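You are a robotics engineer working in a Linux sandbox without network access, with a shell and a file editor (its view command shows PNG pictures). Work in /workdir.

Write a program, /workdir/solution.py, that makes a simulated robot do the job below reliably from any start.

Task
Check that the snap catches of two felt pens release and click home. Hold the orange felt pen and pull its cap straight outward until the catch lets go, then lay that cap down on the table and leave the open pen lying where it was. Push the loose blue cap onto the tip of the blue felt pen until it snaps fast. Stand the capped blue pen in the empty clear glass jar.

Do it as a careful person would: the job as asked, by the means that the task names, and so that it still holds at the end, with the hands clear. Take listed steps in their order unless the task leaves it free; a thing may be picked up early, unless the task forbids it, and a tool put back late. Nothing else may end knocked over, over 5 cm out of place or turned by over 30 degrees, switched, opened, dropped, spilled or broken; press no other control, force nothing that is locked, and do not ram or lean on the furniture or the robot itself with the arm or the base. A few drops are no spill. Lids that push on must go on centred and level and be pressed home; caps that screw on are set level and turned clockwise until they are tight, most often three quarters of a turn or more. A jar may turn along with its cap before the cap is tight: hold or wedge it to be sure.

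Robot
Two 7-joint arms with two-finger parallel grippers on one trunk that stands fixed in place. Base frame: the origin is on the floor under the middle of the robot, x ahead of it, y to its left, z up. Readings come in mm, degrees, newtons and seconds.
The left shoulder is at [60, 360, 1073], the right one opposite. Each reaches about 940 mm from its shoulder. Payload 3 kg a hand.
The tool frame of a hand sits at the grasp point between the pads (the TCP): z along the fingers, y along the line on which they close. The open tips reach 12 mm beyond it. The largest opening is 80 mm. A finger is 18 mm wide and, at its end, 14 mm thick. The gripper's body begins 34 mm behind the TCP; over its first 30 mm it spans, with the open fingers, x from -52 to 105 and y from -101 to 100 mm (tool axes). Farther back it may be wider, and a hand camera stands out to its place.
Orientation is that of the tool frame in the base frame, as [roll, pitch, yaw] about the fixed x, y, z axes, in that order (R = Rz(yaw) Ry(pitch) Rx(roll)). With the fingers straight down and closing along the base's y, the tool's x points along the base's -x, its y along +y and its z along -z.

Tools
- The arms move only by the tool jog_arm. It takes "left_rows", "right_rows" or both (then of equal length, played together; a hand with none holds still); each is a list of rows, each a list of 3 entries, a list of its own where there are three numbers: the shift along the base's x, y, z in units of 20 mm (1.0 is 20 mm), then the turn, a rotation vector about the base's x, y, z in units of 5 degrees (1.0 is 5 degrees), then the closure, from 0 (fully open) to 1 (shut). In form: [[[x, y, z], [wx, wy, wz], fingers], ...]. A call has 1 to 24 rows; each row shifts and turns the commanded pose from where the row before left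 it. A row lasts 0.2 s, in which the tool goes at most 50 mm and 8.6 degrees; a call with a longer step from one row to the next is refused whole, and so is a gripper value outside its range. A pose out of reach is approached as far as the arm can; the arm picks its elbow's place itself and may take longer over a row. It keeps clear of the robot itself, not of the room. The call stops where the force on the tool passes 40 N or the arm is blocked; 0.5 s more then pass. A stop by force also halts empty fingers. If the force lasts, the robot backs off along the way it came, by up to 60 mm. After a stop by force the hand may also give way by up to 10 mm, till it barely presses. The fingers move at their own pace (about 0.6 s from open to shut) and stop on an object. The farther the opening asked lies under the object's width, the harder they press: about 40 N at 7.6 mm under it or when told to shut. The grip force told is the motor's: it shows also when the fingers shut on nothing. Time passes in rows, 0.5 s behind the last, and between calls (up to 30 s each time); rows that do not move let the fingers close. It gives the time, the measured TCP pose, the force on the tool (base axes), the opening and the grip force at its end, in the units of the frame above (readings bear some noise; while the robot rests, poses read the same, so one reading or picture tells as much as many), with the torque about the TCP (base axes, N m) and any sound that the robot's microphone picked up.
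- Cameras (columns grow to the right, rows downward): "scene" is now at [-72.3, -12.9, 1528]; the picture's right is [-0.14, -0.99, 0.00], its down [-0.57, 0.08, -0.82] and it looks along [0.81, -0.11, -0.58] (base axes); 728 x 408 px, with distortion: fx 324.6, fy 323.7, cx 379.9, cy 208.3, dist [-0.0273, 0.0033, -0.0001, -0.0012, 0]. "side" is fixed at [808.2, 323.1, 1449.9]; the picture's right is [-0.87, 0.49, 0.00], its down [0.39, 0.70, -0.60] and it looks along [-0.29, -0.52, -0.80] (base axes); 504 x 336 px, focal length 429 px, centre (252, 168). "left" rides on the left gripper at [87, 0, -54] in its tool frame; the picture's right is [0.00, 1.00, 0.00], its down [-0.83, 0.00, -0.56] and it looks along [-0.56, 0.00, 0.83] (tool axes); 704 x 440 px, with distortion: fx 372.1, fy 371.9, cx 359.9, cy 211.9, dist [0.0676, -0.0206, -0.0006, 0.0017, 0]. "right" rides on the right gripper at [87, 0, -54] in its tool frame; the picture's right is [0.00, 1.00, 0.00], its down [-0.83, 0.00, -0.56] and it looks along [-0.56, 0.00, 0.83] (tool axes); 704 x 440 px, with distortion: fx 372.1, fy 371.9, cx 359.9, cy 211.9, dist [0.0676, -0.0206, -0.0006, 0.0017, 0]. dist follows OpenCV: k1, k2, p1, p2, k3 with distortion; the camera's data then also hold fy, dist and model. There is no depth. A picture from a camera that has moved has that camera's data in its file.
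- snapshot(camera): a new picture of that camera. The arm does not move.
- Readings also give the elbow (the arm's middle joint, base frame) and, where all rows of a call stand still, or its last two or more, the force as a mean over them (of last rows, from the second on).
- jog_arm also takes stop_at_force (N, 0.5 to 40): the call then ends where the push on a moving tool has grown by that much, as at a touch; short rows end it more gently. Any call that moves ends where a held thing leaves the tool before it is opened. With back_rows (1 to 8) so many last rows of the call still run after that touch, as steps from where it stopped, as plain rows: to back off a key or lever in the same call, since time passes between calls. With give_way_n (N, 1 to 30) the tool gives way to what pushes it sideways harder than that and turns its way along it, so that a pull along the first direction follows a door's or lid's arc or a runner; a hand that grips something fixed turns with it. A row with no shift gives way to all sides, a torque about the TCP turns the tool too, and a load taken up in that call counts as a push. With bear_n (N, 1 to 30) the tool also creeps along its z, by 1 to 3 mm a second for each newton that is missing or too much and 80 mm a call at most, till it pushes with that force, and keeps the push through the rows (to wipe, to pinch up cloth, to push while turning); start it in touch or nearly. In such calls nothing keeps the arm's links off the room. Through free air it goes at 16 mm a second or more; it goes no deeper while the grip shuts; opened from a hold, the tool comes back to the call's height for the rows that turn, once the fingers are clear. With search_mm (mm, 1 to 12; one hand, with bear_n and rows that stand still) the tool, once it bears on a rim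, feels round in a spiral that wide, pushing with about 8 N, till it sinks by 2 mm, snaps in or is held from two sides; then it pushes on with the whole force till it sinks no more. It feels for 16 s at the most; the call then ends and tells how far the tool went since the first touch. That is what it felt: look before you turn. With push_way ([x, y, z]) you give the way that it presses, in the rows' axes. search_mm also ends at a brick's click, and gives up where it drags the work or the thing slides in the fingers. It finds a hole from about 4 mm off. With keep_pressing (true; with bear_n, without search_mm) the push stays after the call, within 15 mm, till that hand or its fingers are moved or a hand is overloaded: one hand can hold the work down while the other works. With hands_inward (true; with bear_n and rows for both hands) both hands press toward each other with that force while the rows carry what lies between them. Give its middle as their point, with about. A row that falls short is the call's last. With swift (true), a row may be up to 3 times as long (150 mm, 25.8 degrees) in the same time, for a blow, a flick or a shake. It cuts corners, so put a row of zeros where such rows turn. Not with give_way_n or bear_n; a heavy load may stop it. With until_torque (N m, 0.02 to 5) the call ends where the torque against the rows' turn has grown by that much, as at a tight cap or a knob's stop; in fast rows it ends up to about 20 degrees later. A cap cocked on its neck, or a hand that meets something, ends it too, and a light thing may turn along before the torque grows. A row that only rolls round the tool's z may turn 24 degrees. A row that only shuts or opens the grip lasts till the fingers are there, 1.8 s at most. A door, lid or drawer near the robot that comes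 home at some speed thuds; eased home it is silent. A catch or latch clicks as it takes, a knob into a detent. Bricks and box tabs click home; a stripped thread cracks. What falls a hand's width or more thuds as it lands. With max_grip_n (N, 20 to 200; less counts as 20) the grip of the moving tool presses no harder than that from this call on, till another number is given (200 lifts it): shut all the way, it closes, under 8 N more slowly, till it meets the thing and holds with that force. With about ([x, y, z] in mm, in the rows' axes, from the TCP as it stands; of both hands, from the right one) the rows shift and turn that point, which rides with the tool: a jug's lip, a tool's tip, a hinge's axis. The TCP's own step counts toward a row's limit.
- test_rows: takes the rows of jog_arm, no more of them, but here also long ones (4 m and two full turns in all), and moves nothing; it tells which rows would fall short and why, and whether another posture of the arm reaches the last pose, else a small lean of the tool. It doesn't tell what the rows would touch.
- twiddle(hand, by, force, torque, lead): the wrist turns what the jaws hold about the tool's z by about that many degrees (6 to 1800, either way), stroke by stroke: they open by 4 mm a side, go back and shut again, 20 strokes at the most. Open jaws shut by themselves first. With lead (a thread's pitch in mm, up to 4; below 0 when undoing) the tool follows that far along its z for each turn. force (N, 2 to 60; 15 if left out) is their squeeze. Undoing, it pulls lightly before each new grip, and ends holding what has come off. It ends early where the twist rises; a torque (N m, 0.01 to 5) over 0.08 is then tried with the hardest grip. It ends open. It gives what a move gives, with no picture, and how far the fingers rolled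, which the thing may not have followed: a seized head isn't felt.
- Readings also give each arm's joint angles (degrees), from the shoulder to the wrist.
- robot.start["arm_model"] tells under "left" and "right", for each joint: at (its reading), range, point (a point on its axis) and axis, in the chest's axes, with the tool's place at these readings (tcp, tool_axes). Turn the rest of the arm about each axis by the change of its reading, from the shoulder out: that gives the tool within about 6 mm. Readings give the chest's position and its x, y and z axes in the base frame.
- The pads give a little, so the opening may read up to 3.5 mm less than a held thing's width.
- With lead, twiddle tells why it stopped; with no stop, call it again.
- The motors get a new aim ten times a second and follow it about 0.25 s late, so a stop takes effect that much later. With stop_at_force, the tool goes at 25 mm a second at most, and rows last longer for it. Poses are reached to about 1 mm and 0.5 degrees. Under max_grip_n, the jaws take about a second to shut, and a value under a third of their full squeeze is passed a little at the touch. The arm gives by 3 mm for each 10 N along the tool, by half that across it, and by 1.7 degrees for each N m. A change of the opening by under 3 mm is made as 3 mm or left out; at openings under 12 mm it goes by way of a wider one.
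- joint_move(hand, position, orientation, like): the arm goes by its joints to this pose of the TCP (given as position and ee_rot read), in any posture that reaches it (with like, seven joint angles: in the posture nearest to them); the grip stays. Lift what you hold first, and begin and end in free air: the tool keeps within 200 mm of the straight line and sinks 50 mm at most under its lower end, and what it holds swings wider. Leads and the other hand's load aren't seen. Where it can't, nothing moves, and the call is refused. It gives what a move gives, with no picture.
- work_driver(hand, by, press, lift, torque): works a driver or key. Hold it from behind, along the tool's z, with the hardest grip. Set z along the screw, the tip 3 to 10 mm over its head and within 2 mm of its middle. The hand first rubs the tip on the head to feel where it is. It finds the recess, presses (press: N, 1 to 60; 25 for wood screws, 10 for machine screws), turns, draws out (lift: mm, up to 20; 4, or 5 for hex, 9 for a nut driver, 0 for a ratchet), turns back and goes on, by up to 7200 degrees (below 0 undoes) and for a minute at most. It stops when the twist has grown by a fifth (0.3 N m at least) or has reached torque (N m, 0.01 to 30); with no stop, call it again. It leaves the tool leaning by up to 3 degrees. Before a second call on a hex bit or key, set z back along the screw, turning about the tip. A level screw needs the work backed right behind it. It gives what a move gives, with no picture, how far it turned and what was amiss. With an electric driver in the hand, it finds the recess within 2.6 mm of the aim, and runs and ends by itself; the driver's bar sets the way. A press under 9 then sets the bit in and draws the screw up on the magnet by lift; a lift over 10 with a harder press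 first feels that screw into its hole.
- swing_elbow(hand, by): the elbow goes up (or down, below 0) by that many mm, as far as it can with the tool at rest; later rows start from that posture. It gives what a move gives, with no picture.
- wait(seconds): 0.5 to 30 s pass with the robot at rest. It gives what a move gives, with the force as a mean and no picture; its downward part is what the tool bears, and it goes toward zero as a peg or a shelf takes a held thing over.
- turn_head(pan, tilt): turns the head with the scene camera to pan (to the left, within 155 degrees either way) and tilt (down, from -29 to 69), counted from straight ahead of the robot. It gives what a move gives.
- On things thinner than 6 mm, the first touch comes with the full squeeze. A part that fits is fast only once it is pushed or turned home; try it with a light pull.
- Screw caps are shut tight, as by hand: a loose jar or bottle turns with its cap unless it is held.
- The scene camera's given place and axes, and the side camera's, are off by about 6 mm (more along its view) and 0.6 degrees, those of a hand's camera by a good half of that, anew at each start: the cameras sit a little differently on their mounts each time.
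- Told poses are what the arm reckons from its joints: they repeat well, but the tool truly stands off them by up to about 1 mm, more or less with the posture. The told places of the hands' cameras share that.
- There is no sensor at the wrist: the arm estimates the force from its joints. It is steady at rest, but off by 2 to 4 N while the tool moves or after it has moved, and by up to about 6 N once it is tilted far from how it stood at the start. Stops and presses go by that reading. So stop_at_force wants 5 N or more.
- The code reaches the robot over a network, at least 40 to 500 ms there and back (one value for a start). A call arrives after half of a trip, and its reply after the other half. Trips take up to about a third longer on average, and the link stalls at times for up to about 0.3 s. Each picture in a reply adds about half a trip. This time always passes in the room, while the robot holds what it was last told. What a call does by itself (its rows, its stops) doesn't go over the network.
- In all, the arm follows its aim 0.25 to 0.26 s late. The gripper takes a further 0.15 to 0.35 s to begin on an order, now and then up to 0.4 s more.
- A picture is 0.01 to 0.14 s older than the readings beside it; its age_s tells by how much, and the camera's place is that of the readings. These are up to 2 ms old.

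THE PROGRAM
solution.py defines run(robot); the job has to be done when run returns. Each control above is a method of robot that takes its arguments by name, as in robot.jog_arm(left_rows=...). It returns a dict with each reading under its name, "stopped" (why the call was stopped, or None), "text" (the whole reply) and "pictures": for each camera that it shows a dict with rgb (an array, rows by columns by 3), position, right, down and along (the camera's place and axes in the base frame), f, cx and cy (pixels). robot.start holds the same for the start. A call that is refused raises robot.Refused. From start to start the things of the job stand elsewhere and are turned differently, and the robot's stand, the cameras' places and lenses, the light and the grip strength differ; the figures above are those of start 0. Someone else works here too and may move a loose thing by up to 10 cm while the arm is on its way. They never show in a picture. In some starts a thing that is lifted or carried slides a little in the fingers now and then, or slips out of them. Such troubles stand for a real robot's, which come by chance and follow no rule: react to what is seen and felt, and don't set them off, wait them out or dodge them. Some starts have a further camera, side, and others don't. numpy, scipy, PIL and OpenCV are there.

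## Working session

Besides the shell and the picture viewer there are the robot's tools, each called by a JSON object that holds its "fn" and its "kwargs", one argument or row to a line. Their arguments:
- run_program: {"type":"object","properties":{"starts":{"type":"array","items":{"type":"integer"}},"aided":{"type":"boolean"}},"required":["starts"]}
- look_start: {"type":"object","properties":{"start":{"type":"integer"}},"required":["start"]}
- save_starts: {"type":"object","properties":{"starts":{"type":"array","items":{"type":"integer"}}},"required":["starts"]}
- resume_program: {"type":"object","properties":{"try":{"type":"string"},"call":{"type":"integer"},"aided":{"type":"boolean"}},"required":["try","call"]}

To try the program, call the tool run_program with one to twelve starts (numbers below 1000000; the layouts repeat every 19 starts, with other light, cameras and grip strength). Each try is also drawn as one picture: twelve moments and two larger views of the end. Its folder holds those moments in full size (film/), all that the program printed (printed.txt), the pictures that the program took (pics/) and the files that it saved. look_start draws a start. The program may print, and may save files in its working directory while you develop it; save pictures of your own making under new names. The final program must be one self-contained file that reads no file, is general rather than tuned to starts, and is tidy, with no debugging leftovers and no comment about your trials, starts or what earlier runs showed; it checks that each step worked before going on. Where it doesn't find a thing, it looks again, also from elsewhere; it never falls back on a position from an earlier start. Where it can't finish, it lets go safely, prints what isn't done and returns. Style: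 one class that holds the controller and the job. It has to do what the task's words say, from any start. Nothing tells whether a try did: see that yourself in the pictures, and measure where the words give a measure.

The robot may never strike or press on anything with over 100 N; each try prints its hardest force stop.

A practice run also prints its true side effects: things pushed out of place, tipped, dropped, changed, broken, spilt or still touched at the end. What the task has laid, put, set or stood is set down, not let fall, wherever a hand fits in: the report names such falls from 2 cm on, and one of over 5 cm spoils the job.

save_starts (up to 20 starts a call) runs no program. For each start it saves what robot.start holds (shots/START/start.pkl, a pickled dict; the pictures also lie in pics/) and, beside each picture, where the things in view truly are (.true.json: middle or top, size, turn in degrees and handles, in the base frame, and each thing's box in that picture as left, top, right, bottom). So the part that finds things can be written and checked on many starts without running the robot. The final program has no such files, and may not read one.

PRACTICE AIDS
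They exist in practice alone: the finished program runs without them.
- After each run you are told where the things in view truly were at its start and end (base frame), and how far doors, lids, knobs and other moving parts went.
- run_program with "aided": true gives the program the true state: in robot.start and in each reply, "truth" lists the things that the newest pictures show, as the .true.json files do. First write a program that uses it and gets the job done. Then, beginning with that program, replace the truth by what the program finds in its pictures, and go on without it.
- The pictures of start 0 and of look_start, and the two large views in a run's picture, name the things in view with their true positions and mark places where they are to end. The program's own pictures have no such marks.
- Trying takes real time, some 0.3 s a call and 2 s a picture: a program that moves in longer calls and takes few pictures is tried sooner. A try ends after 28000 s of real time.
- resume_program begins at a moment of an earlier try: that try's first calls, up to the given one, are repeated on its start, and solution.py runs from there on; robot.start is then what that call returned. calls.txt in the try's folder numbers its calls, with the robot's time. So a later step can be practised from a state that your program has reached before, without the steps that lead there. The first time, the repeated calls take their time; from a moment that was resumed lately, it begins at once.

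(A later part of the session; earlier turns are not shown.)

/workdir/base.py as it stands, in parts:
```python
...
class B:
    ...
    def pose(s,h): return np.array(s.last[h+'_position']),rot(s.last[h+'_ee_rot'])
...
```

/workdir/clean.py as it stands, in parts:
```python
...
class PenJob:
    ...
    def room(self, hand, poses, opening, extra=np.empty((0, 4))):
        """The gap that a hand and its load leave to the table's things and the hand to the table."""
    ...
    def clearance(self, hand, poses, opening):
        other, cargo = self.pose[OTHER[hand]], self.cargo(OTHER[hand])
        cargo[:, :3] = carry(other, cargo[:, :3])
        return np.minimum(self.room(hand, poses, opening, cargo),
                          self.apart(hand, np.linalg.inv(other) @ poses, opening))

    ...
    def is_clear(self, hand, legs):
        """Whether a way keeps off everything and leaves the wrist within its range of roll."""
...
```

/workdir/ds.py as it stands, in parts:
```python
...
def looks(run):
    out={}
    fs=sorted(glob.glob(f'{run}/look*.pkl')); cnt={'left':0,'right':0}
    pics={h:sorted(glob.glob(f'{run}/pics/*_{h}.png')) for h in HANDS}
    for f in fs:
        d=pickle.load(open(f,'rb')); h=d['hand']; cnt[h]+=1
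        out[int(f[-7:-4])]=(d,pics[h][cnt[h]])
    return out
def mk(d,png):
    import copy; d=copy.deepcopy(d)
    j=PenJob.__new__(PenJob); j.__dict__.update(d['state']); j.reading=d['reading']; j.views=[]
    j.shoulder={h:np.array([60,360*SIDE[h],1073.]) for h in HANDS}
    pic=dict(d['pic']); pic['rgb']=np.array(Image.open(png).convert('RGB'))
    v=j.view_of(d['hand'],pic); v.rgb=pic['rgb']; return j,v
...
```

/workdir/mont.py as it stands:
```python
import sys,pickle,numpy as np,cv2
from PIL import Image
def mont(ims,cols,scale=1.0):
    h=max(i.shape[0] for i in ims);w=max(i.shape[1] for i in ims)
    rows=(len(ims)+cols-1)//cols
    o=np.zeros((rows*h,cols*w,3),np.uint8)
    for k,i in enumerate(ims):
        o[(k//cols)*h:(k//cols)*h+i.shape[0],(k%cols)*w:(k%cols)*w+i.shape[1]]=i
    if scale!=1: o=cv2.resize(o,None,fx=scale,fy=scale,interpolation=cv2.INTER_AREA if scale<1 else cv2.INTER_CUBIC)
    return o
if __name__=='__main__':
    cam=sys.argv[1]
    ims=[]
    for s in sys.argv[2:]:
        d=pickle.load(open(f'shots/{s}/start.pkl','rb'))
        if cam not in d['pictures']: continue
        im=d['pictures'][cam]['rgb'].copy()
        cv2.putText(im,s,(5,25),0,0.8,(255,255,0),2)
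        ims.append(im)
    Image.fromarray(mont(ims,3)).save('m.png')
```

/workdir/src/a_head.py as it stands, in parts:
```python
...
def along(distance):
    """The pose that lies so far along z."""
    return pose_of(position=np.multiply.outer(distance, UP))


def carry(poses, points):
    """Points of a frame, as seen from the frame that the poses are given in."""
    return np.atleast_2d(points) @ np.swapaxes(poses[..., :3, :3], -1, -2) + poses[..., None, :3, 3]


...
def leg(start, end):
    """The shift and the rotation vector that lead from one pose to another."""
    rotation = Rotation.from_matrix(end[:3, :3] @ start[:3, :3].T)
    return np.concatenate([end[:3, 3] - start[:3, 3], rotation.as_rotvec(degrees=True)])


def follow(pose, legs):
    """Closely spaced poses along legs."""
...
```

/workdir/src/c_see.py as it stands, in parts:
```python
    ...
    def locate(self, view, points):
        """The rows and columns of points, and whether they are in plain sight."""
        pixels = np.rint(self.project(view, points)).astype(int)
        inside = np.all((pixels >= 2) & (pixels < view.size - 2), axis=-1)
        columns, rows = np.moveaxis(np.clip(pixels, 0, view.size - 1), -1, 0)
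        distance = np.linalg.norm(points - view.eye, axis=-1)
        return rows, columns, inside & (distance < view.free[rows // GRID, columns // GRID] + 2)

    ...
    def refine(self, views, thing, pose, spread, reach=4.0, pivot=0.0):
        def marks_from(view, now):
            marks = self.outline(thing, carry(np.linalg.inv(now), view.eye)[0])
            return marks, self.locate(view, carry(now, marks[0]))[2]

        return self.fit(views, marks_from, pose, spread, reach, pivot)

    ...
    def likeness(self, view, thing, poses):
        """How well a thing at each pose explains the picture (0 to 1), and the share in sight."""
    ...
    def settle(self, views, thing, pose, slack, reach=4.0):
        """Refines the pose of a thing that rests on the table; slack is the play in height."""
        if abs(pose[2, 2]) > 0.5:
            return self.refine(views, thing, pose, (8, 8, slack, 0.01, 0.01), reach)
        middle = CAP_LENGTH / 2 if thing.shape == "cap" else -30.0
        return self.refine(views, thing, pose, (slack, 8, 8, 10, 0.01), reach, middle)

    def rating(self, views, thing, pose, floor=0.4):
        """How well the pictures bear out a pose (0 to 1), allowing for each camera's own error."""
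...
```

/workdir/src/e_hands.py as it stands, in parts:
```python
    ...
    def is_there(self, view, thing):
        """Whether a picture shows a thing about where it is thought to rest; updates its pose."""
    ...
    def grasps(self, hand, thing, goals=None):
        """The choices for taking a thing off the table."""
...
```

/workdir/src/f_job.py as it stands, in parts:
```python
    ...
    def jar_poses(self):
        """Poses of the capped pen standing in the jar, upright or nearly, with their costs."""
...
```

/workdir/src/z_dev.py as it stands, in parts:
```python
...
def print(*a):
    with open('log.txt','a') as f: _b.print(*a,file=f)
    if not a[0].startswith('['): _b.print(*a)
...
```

```bash
cd /workdir && grep -n -B6 -A7 "Setback" runs/010_start18/log.txt | cut -c1-190 | grep -v "   test"; echo; grep -n -B6 -A7 "Setback" runs/010_start1/log.txt | cut -c1-190 | grep -v "   test"
```

```text
54-[  88.2 #75 cpu   11]    travel left to the blue cap cost 2.4 (min 2.4) [652. -32. 850.] z [ 0.  0. -1.] x [-1. -0. -0.] d 622 bend 75 q7 34 q [28 44  6 87 -6 49 37]
55-[  88.2 #76 cpu   11]    there True blue cap at [651.3 -30.4 738.9] ax [-0. -0.  1.] err [ 1.3 -0.4 -0.1] (felt pen lid tilt 0 own 0.0) table 720.0
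56-[  89.8 #78 cpu   11]    travel left to the blue cap cost 2.4 (min 2.4) [652. -30. 794.] z [-0.  0. -1.] x [-1. -0.  0.] d 625 bend 70 q7 34 q [28 49  6 86 -6 45 37]
57-[  89.8 #79 cpu   11]    there True blue cap at [652.4 -30.4 738.7] ax [-0. -0.  1.] err [ 2.4 -0.4 -0.3] (felt pen lid tilt 0 own 0.0) table 720.0
58-[  94.5 #82 cpu   11]    seized left 16.1 40.2 off [ 0.5  0.1 -0.4  0.2  0.2  0.1]
59-[  94.5 #83 cpu   11]    stopped stopped in row 4 (left hand): the held thing left the tool; the commanded pose is now the measured one heard None
60:Setback: the blue cap slipped out of the left hand.
61-[  95.8 #83 cpu   11] >> recover
62-[  95.8 #83 cpu   11]    let go left [652.4 -29.8 793.8] [-0.6, 0.8, 0.2] 
63-[  98.5 #85 cpu   11] >> survey
64-[ 100.5 #87 cpu   11]    travel left to a free place cost 0.0 (min 0.0) [571. 186. 971.] z [ 0. -0. -1.] x [-1.  0. -0.] d 463 bend 88 q7 19 q [ 14   6   4 127   0  47  19]
65-[ 100.5 #88 cpu   11]    detect jar 1.0 at [740.3 113.3 765.5] ax [-0. -0.  1.] err [-2.7  1.3  3. ]
66-[ 100.5 #88 cpu   11]    detect blue cap 1.0 at [656.5 -38.2 730.4] ax [-0.6  0.8  0. ] err [ 7.5 -8.2 -8.6] (felt pen lid tilt 0 own 90.0)
67-[ 103.1 #90 cpu   11]    travel left to a free place cost 0.4 (min 0.4) [594. -27. 996.] z [-0.    0.01 -1.  ] x [-1. -0.  0.] d 587 bend 89 q7 36 q [27 24 10 98 -5 59 39]
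--
71-[ 105.4 #93 cpu   12]    travel left to the blue cap cost 2.4 (min 2.4) [651. -29. 849.] z [-0. -0. -1.] x [-1. -0.  0.] d 620 bend 75 q7 33 q [27 44  8 88 -7 49 38]
72-[ 105.4 #94 cpu   12]    there True blue cap at [651.1 -30.4 738.5] ax [-0. -0.  1.] err [ 2.1 -0.4 -0.5] (felt pen lid tilt 0 own 0.0) table 720.0
73-[ 106.9 #96 cpu   12]    travel left to the blue cap cost 2.4 (min 2.4) [652. -30. 795.] z [-0. -0. -1.] x [-1.    0.01  0.  ] d 624 bend 70 q7 33 q [27 49  8 86 -8 45 37]
74-[ 106.9 #97 cpu   12]    there True blue cap at [651.7 -30.2 738.2] ax [-0. -0.  1.] err [ 2.7 -0.2 -0.8] (felt pen lid tilt 0 own 0.0) table 720.0
75-[ 111.7 #100 cpu   12]    seized left 16.1 39.8 off [ 0.3 -0.4 -0.2  0.  -0.4  0.2]
76-[ 111.7 #101 cpu   12]    stopped stopped in row 4 (left hand): the held thing left the tool; the commanded pose is now the measured one heard None
77:Setback: the blue cap slipped out of the left hand.
78-[ 113.2 #101 cpu   12] >> recover
79-[ 113.2 #101 cpu   12]    let go left [651.8 -30.2 791.6] [0.9, -0.5, -0.2] 
80-[ 115.8 #103 cpu   12] >> survey
81-[ 117.9 #105 cpu   12]    travel left to a free place cost 0.0 (min 0.0) [571. 191. 965.] z [ 0.01 -0.   -1.  ] x [-1.   -0.   -0.01] d 460 bend 88 q7 18 q [ 12   6   6 128  -1  46  19]
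82-[ 117.9 #106 cpu   13]    detect jar 1.0 at [739.6 113.5 765.2] ax [-0. -0.  1.] err [-3.4  1.5  2.7]
83-[ 117.9 #106 cpu   13]    detect blue cap 1.0 at [656.4 -38.9 730.7] ax [-0.58  0.81 -0.  ] err [ 6.4 -7.9 -8.3] (felt pen lid tilt 0 own 90.0)
84-[ 120.4 #108 cpu   13]    travel left to a free place cost 0.2 (min 0.2) [ 603.   -4. 1008.] z [-0.01  0.   -1.  ] x [-1.    0.    0.01] d 585 bend 90 q7 34 q [24 22 12 98 -5 60 37]

15-[  11.5 #17 cpu    5]    there True orange pen at [717.4 146.8 726.2] ax [-1.   -0.06 -0.  ] err [ 1.4  0.8 -0.8] (felt pen tilt 89 own 90.0) table 718.3
16-[  15.9 #20 cpu    5]    seized left 15.1 29.8 off [-0.3  0.6  0.1 -0.   0.1  0. ]
17-[  17.3 #22 cpu    5]    inspect left orange pen sup 0.92 change [-0.4 -0.3 -1.4 -0.   0.8  0.4] at [716.3 147.3 771.6] ax [-1.   -0.05  0.02] err [ 0.3  0.3 -0.4] (felt pen tilt 89 own 8
18-[  17.3 #22 cpu    5] >> meet left
19-[  20.3 #24 cpu    6]    travel right to a free place cost 0.0 (min 0.0) [ 700. -294.  899.] z [-0.  0. -1.] x [-1. -0.  0.] d 557 bend 79 q7 6 q [  4  28   2 106  -1  46   6]
20-[  20.3 #26 cpu    6]    stopped stopped in row 4 (left hand): the held thing left the tool; the commanded pose is now the measured one heard None
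21:Setback: the orange pen slipped out of the left hand.
22-[  21.6 #26 cpu    6] >> recover
23-[  21.6 #26 cpu    6]    let go left [668.7 134.5 843.7] [-1.5, 2.7, -0.5] 
24-[  24.3 #28 cpu    6] >> survey
25-[  25.6 #30 cpu    6]    travel left to a free place cost 0.0 (min 0.0) [622. 139. 970.] z [-0. -0. -1.] x [-1. -0.  0.] d 527 bend 87 q7 22 q [  7  16  15 113  -5  51  25]
26-[  27.4 #33 cpu    6]    travel right to a free place cost 0.0 (min 0.0) [ 605. -144.  974.] z [ 0. -0. -1.] x [-1.  0. -0.] d 510 bend 88 q7 22 q [ 15  13   7 117  -2  50  23]
27-[  27.4 #34 cpu    7]    detect jar 0.99 at [738.5 216.6 766.9] ax [-0. -0.  1.] err [-4.5 -1.4  4.4]
28-[  27.4 #34 cpu    7]    detect orange pen 1.0 at [715.8 147.7 726.3] ax [-1.  -0.1 -0. ] err [-0.2  0.7 -0.7] (felt pen tilt 89 own 90.0)
```

```bash
cd /workdir && cat t4.py ds.py && grep -n "orange pen" runs/010_start12/log.txt | cut -c1-200 | tail -8; grep -n -A3 "let go left" runs/010_start12/log.txt | head -5 | cut -c1-200; python3 t4.py 3 0.65 010_start9:49 010_start9:90 010_start12:158 010_start12:86 010_start12:102 010_start16:76
```

```text
from lk import *
from mont import mont
import sys
# usage: t4.py cols scale run:n ...
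ims=[]
for a in sys.argv[3:]:
    r,n=a.split(':'); r=glob.glob(f'runs/{r}')[0]
    j,v,d=load(r,int(n)); im=v.rgb.copy()
    for t in j.things.values():
        h=j.holder(t)
        if h: draw(j,v,t,j.held_pose(h),im,(255,255,0))
        elif t.pose is not None and t in j.resting(): draw(j,v,t,t.pose,im)
    cv2.putText(im,a+' '+d['hand'],(5,20),0,0.6,(255,255,0),2); ims.append(im)
Image.fromarray(mont(ims,int(sys.argv[1]),float(sys.argv[2]))).save('m.png')
"""offline evaluation on stored looks"""
from lk import *
import re,time
def looks(run):
    out={}
    fs=sorted(glob.glob(f'{run}/look*.pkl')); cnt={'left':0,'right':0}
    pics={h:sorted(glob.glob(f'{run}/pics/*_{h}.png')) for h in HANDS}
    for f in fs:
        d=pickle.load(open(f,'rb')); h=d['hand']; cnt[h]+=1
        out[int(f[-7:-4])]=(d,pics[h][cnt[h]])
    return out
def mk(d,png):
    import copy; d=copy.deepcopy(d)
    j=PenJob.__new__(PenJob); j.__dict__.update(d['state']); j.reading=d['reading']; j.views=[]
    j.shoulder={h:np.array([60,360*SIDE[h],1073.]) for h in HANDS}
    pic=dict(d['pic']); pic['rgb']=np.array(Image.open(png).convert('RGB'))
    v=j.view_of(d['hand'],pic); v.rgb=pic['rgb']; return j,v
def log(run):
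    f=f'{run}/log.txt' if os.path.exists(f'{run}/log.txt') else f'{run}/printed.txt'
    for l in open(f):
        m=re.match(r'\[ *[\d.]+ #(\d+) cpu *\d+\] +(.*)',l)
        if m: yield int(m.group(1)),m.group(2)
def truth(d,thing,pose):
    c=carry(pose,{'jar':JAR_HEIGHT/2,'cap':19.5}.get(thing.shape,-31.7)*UP)[0]
    nm={'jar':'water jar','cap':'felt pen lid'}.get(thing.shape,'felt pen')
    L=[t for t in d['truth'] or [] if t['name']==nm and 'centre' in t]
    if not L: return np.full(3,np.nan),np.nan
    t=min(L,key=lambda t:np.linalg.norm(np.array(t['centre'])-c))
    return c-t['centre'],np.degrees(np.arccos(np.clip(pose[2,2],-1,1)))-t['tilt']
16:[  13.5 #19 cpu    4]    there True orange pen at [666.8  95.5 727.4] ax [-1.   -0.05 -0.  ] err [ 0.8 -0.5  0.4] (felt pen tilt 89 own 90.0) table 719.2
18:[  19.7 #24 cpu    4]    inspect left orange pen sup 0.91 change [ 0.7  0.  -0.3  0.   0.3  0.2] at [666.1  94.1 771.9] ax [-1.   -0.05  0.01] err [ 0.1 -0.9 -0.1] (felt pen tilt 89 own 89.5)
22:[  28.3 #31 cpu    5]    travel right to the orange pen cost 2.2 (min 2.2) [648. -51. 892.] z [-0.07  0.76 -0.65] x [-1.   -0.09  0.01] d 536 bend 70 q7 -8 q [-12  38  35 108  47  40 -26]
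23:[  28.3 #32 cpu    5]    inspect left orange pen sup 0.74 change [-0.  -0.1  0.  -0.  -0.1 -0.3] at [694.4   0.8 851.5] ax [-1.   -0.09  0.01] err [ 0.4 -0.2 -0.5] (felt pen tilt 89 own 89.6)
39:[  57.0 #55 cpu    7]    travel left to set the orange pen down cost 1.1 (min 1.1) [683.  96. 778.] z [ 0.01 -0.   -1.  ] x [-1.   -0.05 -0.01] d 594 bend 68 q7 25 q [16 46  7 96 -8 38 31]
40:[  57.0 #56 cpu    7]    inspect left orange pen sup 0.74 change [-1.7 -0.   2.3 -0.  -0.8  0.1] at [669.1  95.2 769.5] ax [-1.   -0.05 -0.02] err [ 2.1 -0.8 -0.5] (felt pen tilt 90 own 90.9)
44:[  64.5 #62 cpu    7]    there True orange pen at [666.5  97.1 727.2] ax [-1.   -0.06 -0.  ] err [ 1.5 -0.9  0.2] (felt pen tilt 90 own 90.0) table 719.7
210:[ 305.4 #263 cpu   24]    detect orange pen 1.0 at [670.2 125.3 728. ] ax [-1.    0.07 -0.  ] err [ 2.2 -1.7  1. ] (felt pen tilt 90 own 90.0)
43:[  62.1 #59 cpu    7]    let go left [681.4  96.6 734.8] [1.0, -1.4, 1.0] [635.4  94.1 726.5]
44-[  64.5 #62 cpu    7]    there True orange pen at [666.5  97.1 727.2] ax [-1.   -0.06 -0.  ] err [ 1.5 -0.9  0.2] (felt pen tilt 90 own 90.0) table 719.7
45-[  64.5 #62 cpu    7] >> push_cap_on
46-[  64.5 #62 cpu    7] >> pick right blue pen
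--
```

View /workdir/m.png

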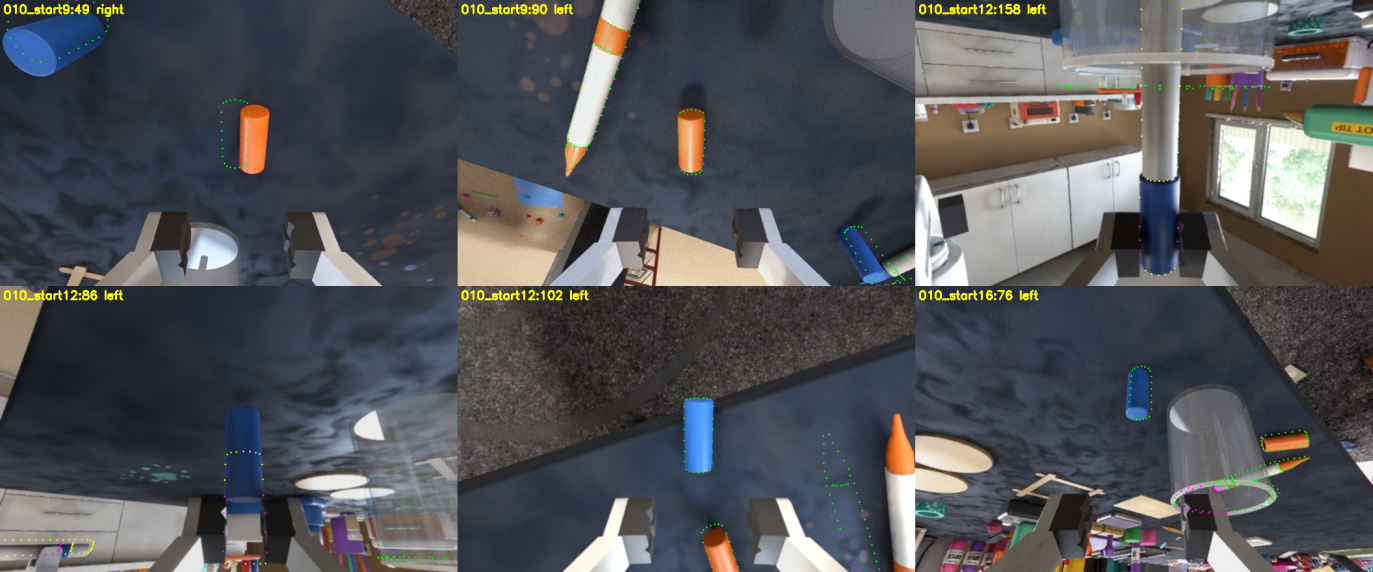

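```bash
cd /workdir && cat lk.py && cat > q1.py <<'E'
from ds import *
L=looks('runs/010_start9'); j,v=mk(*L[90]); t=j.things['orange cap']
p,s=j.settle([v],t,t.pose,1.5,reach=9); print(s,leg(t.pose,p).round(1))
p,s=j.settle([v],t,p,.75); print(s,leg(t.pose,p).round(1))
play=0.012*np.linalg.norm(p[:3,3]-v.eye)
own,sup=j.refine([v],t,p,(play,play,play,1,1),play); print(sup,j.likeness(v,t,own), j.rating([v],t,p,.16))
r,c,_=j.locate(v,carry(own,np.array([[ -7.9,0,z] for z in (6,15,24,33)])))
print(v.rgb[r,c], v.tones[1,r,c]/v.level[r,c])
L=looks('runs/010_start16'); j,v=mk(*L[76]); t=j.things['blue cap']; j.random=np.random.default_rng(0)
j.confirm=None
print(j.is_there(v,t)); jar=j.things['jar']; pose,_=j.settle([v],jar,jar.pose,1,reach=8); print(j.rating([v],jar,pose),pose[:3,3],jar.pose[:3,3]); jar.pose=pose if j.rating([v],jar,pose)>.5 else jar.pose
holds,tools,costs=j.grasps('left',t,j.jar_poses())
paths=(t.pose@tools)[:,None]@along([-45.,0])
detour=np.abs(paths[:,0,:3,:3]-j.pose['left'][:3,:3]).max(axis=(1,2)); c=costs+.5*detour
for i in np.argsort(c)[:8]:
    legs=[leg(j.pose['left'],paths[i,0])]; P=follow(j.pose['left'],legs)
    print(round(c[i],1),round(detour[i],2),paths[i,0,:3,2].round(2),j.room('left',P,38.).round(),j.clearance('left',P,38.).round(),j.is_clear('left',legs))
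E
python3 q1.py
```

```text
import pickle,glob,sys,os,numpy as np
from types import SimpleNamespace as NS
from PIL import Image
exec(open('clean.py').read())
np.set_printoptions(suppress=True,linewidth=200)
def load(run,n):
    f=f'{run}/look{n:03d}.pkl'; d=pickle.load(open(f,'rb'))
    j=PenJob.__new__(PenJob); j.__dict__.update(d['state']); j.reading=d['reading']; j.views=[]
    st=pickle.load(open('shots/0/start.pkl','rb'))
    j.shoulder={h:np.array([60,360*SIDE[h],1073.]) for h in HANDS}
    pics=sorted(glob.glob(f'{run}/pics/*_{d["hand"]}.png')); looks=[g for g in sorted(glob.glob(f'{run}/look*.pkl')) if pickle.load(open(g,'rb'))['hand']==d['hand']]
    pic=dict(d['pic']); pic['rgb']=np.array(Image.open(pics[1+looks.index(f)]).convert('RGB'))
    v=j.view_of(d['hand'],pic); v.rgb=pic['rgb']
    return j,v,d
def draw(j,v,thing,pose,im=None,col=(0,255,0),k=1):
    if im is None: im=cv2.resize(v.rgb,None,fx=k,fy=k,interpolation=cv2.INTER_CUBIC)
    m=j.outline(thing,carry(np.linalg.inv(pose),v.eye)[0]); P=carry(pose,m[0]); px=j.project(v,P); seen=j.locate(v,P)[2]
    for p,s in zip(px,seen): cv2.circle(im,tuple(np.rint((p+.5)*k-.5).astype(int).tolist()),1 if k==1 else 2,col if s else (255,0,255),-1)
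    return im
1.0 [ 0.6  1.  -0.5  0.  -0.  -0.4]
1.0 [ 0.6  1.  -0.6  0.  -0.  -0.5]
1.0 (np.float64(0.522681899285601), np.float64(1.0)) 0.522681899285601
[[244 214 183]
 [244 213 178]
 [245 211 169]
 [244 192 150]] [0.1481879  0.16060345 0.17801869 0.23067176]
True
0.6179178873697917 [688.01244037  -6.55702504 719.73274455] [686.84703892  -3.52179659 718.86945457]
28.7 1.42 [ 0.45  0.45 -0.77] [46. 44. 42. 41. 39. 38. 37. 36. 36. 35. 34. 33. 32. 31. 31. 31. 31. 31. 32. 33. 34. 36. 37. 39. 40. 39. 38. 36. 35. 34. 33. 31. 30. 30. 29. 28. 27.] [46. 44. 41. 37. 35. 33. 34. 34. 34. 33. 30. 28. 27. 27. 23. 18. 15. 12. 13. 18. 22. 25. 27. 28. 27. 27. 25. 20. 16. 13. 11. 16. 23. 30. 29. 28. 27.] False
inf 1.67 [ 0.48 -0.13 -0.87] [46. 44. 44. 43. 43. 44. 44. 44. 44. 44. 41. 38. 35. 32. 28. 24. 21. 17. 13.  9.  4.  1. -2. -2. -2. -2. -2.] [46. 44. 44. 43. 43. 44. 44. 44. 44. 44. 41. 38. 35. 32. 28. 24. 21. 17. 13.  9.  4.  1. -2. -2. -2. -2. -2.] False
inf 0.96 [ 0.48 -0.13 -0.87] [46. 40. 33. 28. 22. 17. 13.  9.  7.  2. -2. -2. -2. -2.] [46. 40. 33. 28. 22. 17. 13.  9.  7.  2. -2. -2. -2. -2.] False
inf 1.67 [ 0.33 -0.09 -0.94] [46. 45. 44. 44. 44. 44. 44. 44. 44. 43. 40. 37. 34. 31. 27. 24. 20. 17. 13.  9.  5.  1. -2. -2. -2. -2.] [46. 45. 44. 44. 44. 44. 44. 44. 44. 43. 40. 37. 34. 31. 27. 24. 20. 17. 13.  9.  5.  1. -2. -2. -2. -2.] False
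inf 0.96 [ 0.33 -0.09 -0.94] [46. 39. 33. 27. 21. 16. 12.  8.  6.  1. -2. -2. -2.] [46. 39. 33. 27. 21. 16. 12.  8.  6.  1. -2. -2. -2.] True
inf 1.67 [ 0.17 -0.04 -0.98] [46. 45. 44. 44. 44. 44. 44. 44. 44. 44. 41. 38. 35. 32. 29. 25. 22. 19. 16. 13.  8.  4.  1. -2. -2. -2.] [46. 45. 44. 44. 44. 44. 44. 44. 44. 44. 41. 38. 35. 32. 29. 25. 22. 19. 16. 13.  8.  4.  1. -2. -2. -2.] False
inf 0.96 [ 0.17 -0.04 -0.98] [46. 40. 34. 29. 24. 19. 15. 11.  9.  8.  4. -0. -2. -2.] [46. 40. 34. 29. 24. 19. 15. 11.  9.  8.  4. -0. -2. -2.] True
inf 1.67 [ 0.  0. -1.] [46. 45. 44. 44. 44. 45. 44. 44. 44. 44. 41. 39. 36. 33. 30. 27. 24. 21. 19. 16. 13.  8.  4.  1. -2. -2.] [46. 45. 44. 44. 44. 45. 44. 44. 44. 44. 41. 39. 36. 33. 30. 27. 24. 21. 19. 16. 13.  8.  4.  1. -2. -2.] False
```

```bash
cd /workdir && sed -n '11,17p' runs/010_start13/log.txt | cut -c1-220; grep -h "to meet the other" runs/010_start*/log.txt | cut -c1-200; cat mock.py
```

```text
[   7.2 #10 cpu    5] >> pick left orange pen
[  13.3 #13 cpu    5]    travel left to the orange pen cost 6.5 (min 6.5) [609. 145. 832.] z [ 0.34  0.02 -0.94] x [-0.94 -0.04 -0.34] d 448 bend 50 q7 33 q [ 27  26  -8 129 -31   8  54]
[  13.3 #14 cpu    5]    there True orange pen at [667.3 147.2 725.8] ax [-1.   -0.06  0.  ] err [ 1.3  1.2 -1.2] (felt pen tilt 89 own 90.0) table 716.5
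[  15.0 #16 cpu    5]    travel left to the orange pen cost 6.4 (min 6.4) [630. 145. 777.] z [ 0.34  0.02 -0.94] x [-0.94 -0.05 -0.34] d 479 bend 44 q7 33 q [ 28  37 -10 122 -31   4  55]
[  15.0 #17 cpu    5]    there True orange pen at [667.6 146.8 726.5] ax [-1.   -0.05  0.  ] err [ 1.6  0.8 -0.5] (felt pen tilt 89 own 90.0) table 718.1
[  20.1 #20 cpu    5]    seized left 12.5 38.1 off [-0.3  0.4  0.6  0.  -0.  -0. ]
[  21.6 #22 cpu    5]    inspect left orange pen sup 0.81 change [-0.1  0.1 -1.1 -0.   0.7 -0. ] at [666.9 147.5 772.8] ax [-1.   -0.06  0.01] err [ 0.9  0.5 -0.2] (felt pen tilt 89 own 89.3)
[  45.0 #49 cpu   10]    travel left to meet the other cost 10.5 (min 10.5) [694.  -9. 850.] z [-0.12 -0.92 -0.37] x [-0.43 -0.29  0.86] d 612 bend 73 q7 45 q [-18  66  50  89  38  42  38]
[ 123.4 #111 cpu   13]    travel right to meet the other cost 2.9 (min 2.9) [730. -33. 806.] z [-0.13  0.83 -0.55] x [-0.44  0.45  0.78] d 644 bend 72 q7 49 q [-2 61 25 77 46 52 39]
[  27.1 #26 cpu    7]    travel left to meet the other cost 15.6 (min 15.6) [621.  53. 862.] z [ 0.05 -0.58 -0.81] x [-0.98  0.13 -0.16] d 499 bend 59 q7 -7 q [-19  40  46 119  20  18 -12]
[ 149.6 #110 cpu   16]    travel right to meet the other cost 2.6 (min 2.6) [665.  19. 822.] z [ 0.11  0.8  -0.6 ] x [-0.33  0.59  0.73] d 558 bend 50 q7 59 q [ -4  51  37 100  64  22  32]
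[  24.3 #28 cpu    5]    travel left to meet the other cost 3.7 (min 3.7) [710.   8. 856.] z [ 0.07 -0.82 -0.57] x [-1.   -0.09  0.  ] d 587 bend 58 q7 -8 q [-19  60  51  96  28  23 -13]
[ 134.0 #126 cpu   13]    travel right to meet the other cost 3.7 (min 3.7) [667. -19. 856.] z [-0.22  0.82 -0.54] x [-0.96 -0.08  0.27] d 595 bend 78 q7 -1 q [ -3  49  26  92  50  54 -16]
[ 264.2 #229 cpu   21]    travel right to meet the other cost 4.7 (min 4.7) [630. -58. 800.] z [ 0.26  0.55 -0.8 ] x [-0.44 -0.67 -0.6 ] d 491 bend 38 q7 -62 q [-17  50  42 121   1  -5 -52]
[  29.8 #26 cpu    6]    travel left to meet the other cost 11.0 (min 11.0) [627. -19. 858.] z [-0.09 -0.92 -0.39] x [-0.45 -0.31  0.84] d 546 bend 68 q7 45 q [-11  50  40 104  64  42  21]
[ 194.4 #156 cpu   23]    travel right to meet the other cost 2.8 (min 2.8) [672. -52. 818.] z [-0.36  0.72 -0.59] x [-0.44  0.43  0.79] d 630 bend 87 q7 51 q [15 53  0 81 56 73 36]
[  26.7 #26 cpu    6]    travel left to meet the other cost 3.8 (min 3.8) [754. -15. 858.] z [ 0.09 -0.77 -0.63] x [-0.99 -0.13  0.02] d 634 bend 56 q7 -0 q [-7 61 42 82 26 29 -3]
[ 100.4 #88 cpu    9]    travel right to meet the other cost 3.1 (min 3.1) [717. -26. 820.] z [-0.18  0.8  -0.58] x [-0.49  0.44  0.76] d 640 bend 75 q7 49 q [ 3 57 19 78 49 57 37]
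[  30.1 #32 cpu    7]    travel left to meet the other cost 4.3 (min 4.3) [740. -31. 870.] z [ 0.3  -0.73 -0.62] x [-0.91 -0.4   0.03] d 600 bend 39 q7 12 q [-8 59 47 92 30  7  4]
[ 145.6 #120 cpu   13]    travel left to meet the other cost 3.5 (min 3.5) [690.  29. 839.] z [-0.41 -0.58 -0.71] x [-0.79 -0.16  0.59] d 663 bend 89 q7 29 q [ 3 58 22 72 26 70 26]
[  31.1 #26 cpu    6]    travel left to meet the other cost 4.2 (min 4.2) [750.  36. 868.] z [ 0.06 -0.83 -0.55] x [-0.98 -0.14  0.11] d 618 bend 63 q7 -2 q [-16  60  46  87  32  34  -7]
[  31.9 #26 cpu    6]    travel left to meet the other cost 3.8 (min 3.8) [693.   7. 847.] z [ 0.28 -0.76 -0.58] x [-0.92 -0.4   0.07] d 548 bend 41 q7 6 q [-21  62  57 106  34   1  -6]
[ 116.2 #88 cpu   10]    travel right to meet the other cost 3.3 (min 3.3) [660.  15. 817.] z [-0.3   0.75 -0.59] x [-0.48  0.42  0.77] d 623 bend 78 q7 51 q [ 7 54 19 84 47 57 39]
[  27.9 #26 cpu    7]    travel left to meet the other cost 11.2 (min 11.2) [654.  15. 843.] z [ 0.06 -0.94 -0.34] x [-0.81 -0.25  0.53] d 541 bend 62 q7 12 q [-18  54  45 104  69  36 -15]
[ 136.5 #124 cpu   14]    travel right to meet the other cost 2.6 (min 2.6) [672.  13. 822.] z [ 0.05  0.75 -0.65] x [-0.34  0.63  0.7 ] d 570 bend 54 q7 63 q [10 47 20 97 66 32 37]
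[  26.4 #28 cpu    5]    travel left to meet the other cost 3.8 (min 3.8) [744.  -0. 852.] z [-0.03 -0.81 -0.59] x [-1.    0.    0.05] d 639 bend 65 q7 -7 q [-10  63  43  81  26  38  -9]
[  97.7 #90 cpu    8]    travel right to meet the other cost 3.3 (min 3.3) [697. -21. 816.] z [-0.27  0.79 -0.55] x [-0.54  0.35  0.76] d 640 bend 80 q7 43 q [ 3 58 19 78 48 61 32]
[  30.3 #26 cpu    6]    travel left to meet the other cost 11.6 (min 11.6) [610.  46. 839.] z [-0.35 -0.86 -0.37] x [-0.25 -0.29  0.92] d 568 bend 89 q7 54 q [-25  59  47 101  34  55  46]
[ 114.3 #88 cpu   10]    travel right to meet the other cost 2.8 (min 2.8) [676. -78. 807.] z [-0.11  0.8  -0.59] x [-0.25  0.55  0.79] d 579 bend 72 q7 60 q [-6 50 25 96 51 47 42]
[  27.4 #26 cpu    6]    travel left to meet the other cost 3.7 (min 3.7) [710.   9. 852.] z [ 0.21 -0.74 -0.63] x [-0.96 -0.28  0.01] d 570 bend 47 q7 3 q [-15  56  48 100  34  12  -7]
[ 185.1 #148 cpu   18]    travel right to meet the other cost 2.7 (min 2.7) [658. -38. 826.] z [-0.21  0.79 -0.57] x [-0.48  0.43  0.76] d 586 bend 77 q7 48 q [ 1 48 20 95 53 54 31]
import sys,pickle,json,glob,time,numpy as np
from types import SimpleNamespace as NS
exec(open('clean.py').read())
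np.set_printoptions(suppress=True,linewidth=200)
def truth(s):
    T={}
    for f in glob.glob(f'shots/{s}/pics/*.true.json'):
        for t in json.load(open(f))['things']:
            if t['name']=='felt pen': T['orange pen' if t['centre'][1]>0 else 'blue pen']=np.array(t['centre'])
            if 'top' in t: T['jar']=np.array(t['top'])-[0,0,4]
    T['blue cap']=T['blue pen']+[-16,70,-7]
    return T
class R:
    class Refused(Exception): pass
    def __init__(s,d):
        s.start=d; s.pose={h:pose_of(Rotation.from_euler('xyz',d[h+'_ee_rot'],degrees=True).as_matrix(),d[h+'_position']) for h in HANDS}
        s.op={h:80. for h in HANDS}; s.t=0; s.calls=0
    def rd(s,stopped=None):
        o={'stopped':stopped,'heard':'pop','clock':s.t,'text':''}
        for h in HANDS:
            o[h+'_position']=s.pose[h][:3,3].copy();o[h+'_ee_rot']=Rotation.from_matrix(s.pose[h][:3,:3]).as_euler('xyz',degrees=True);o[h+'_opening']=s.op[h];o[h+'_contact_force']=[0,0,0]
        return o
    def jog_arm(s,**k):
        s.calls+=1
        for h in HANDS:
            for sh,w,c in k.get(h+'_rows',[]):
                assert np.linalg.norm(sh)*20<=50 and np.linalg.norm(w)*5<=8.6
                s.pose[h]=pose_of(turn(np.array(w)*5,1)@s.pose[h][:3,:3],s.pose[h][:3,3]+np.array(sh)*20); s.op[h]=max(13,80*(1-c)); s.t+=.2
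        s.t+=.8
        return s.rd('touch' if k.get('stop_at_force') and np.linalg.norm(sh)*20<1.3 else None)
    def test_rows(s,**k):
        h=list(k)[0][:-5]; P=follow(s.pose[h],[np.r_[np.array(a)*20,np.array(b)*5] for a,b,c in k[h+'_rows']])
        d,b,r=s.job.wrist(h,P)
        return {'text':'every row is in reach' if d.max()<719 and np.abs(r).max()<163 else 'short'}
class M(PenJob):
    def look(s,h): return None
    def find_table(s):
        s.table=720.; s.middle=(s.T['orange pen']+s.T['blue pen'])/2-[0,0,7]
    def search(s,t,wary):
        if t.pose is None: t.pose=s.P[t.name]
        t.found=True; return True
    def confirm(s,h,t): pass
    def inspect_load(s,h,v=None): return 1
    def sight(s,h,v): return s.held_pose(OTHER[h])
    def raise_elbow(s,h): pass
    def regrip(s,*a): s.log.append('PASS'); return super().regrip(*a)
    def check_mouth(s,*a): pass
    def rating(s,*a): return 1
    def likeness(s,*a): return 1,1
    def is_there(s,*a): return True
    def free_spots(s,*a): s.views=[]; p,c=super().free_spots(*a); return p,c-20
    def press_home(s,h,seat): s.move(h,seat@s.load[h].hold); s.sounds='snap'
    def lower(s,h,pose):
        t=s.load[h]; s.move(h,pose@t.hold); t.pose,t.found=pose,True; s.let_go(h)
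    def hand_over(s,t,k,g=None):
        s.log.append('HANDOVER'); return super().hand_over(t,k,g)
    def travel(s,h,paths,costs,purpose):
        r=super().travel(h,paths,costs,purpose)
        if 'free' not in purpose:
            w=s.wrist(h,s.pose[h]); s.log.append(f'{h[0]}:{costs[r]:.0f}')
            if V: print('  ',h,purpose,f'cost {costs[r]:.1f} (min {costs.min():.1f})',s.pose[h][:3,3].round(),'z',s.pose[h][:3,2].round(2),'x',s.pose[h][:3,0].round(2),f'd {w[0]:.0f} bend {w[1]:.0f} q7 {w[2]-45:.0f}')
        return r
V=False
def setup(s,rng=None):
    d=pickle.load(open(f'shots/{s}/start.pkl','rb')); r=R(d); j=M(r); r.job=j; j.T=T=truth(s); j.log=[]
    j.P={n:lying(T[n]-[31.7,0,0],180) if 'pen' in n else pose_of(position=T[n]) for n in T}
    return j
if __name__=='__main__':
    V='v' in sys.argv
    for s in [int(a) for a in sys.argv[1:] if a.isdigit()]:
        j=setup(s); t=time.time(); j.run(); print(s,' '.join(j.log),f'sim {j.robot.t:.0f}s calls {j.robot.calls} cpu {time.time()-t:.0f}s',flush=True)
```

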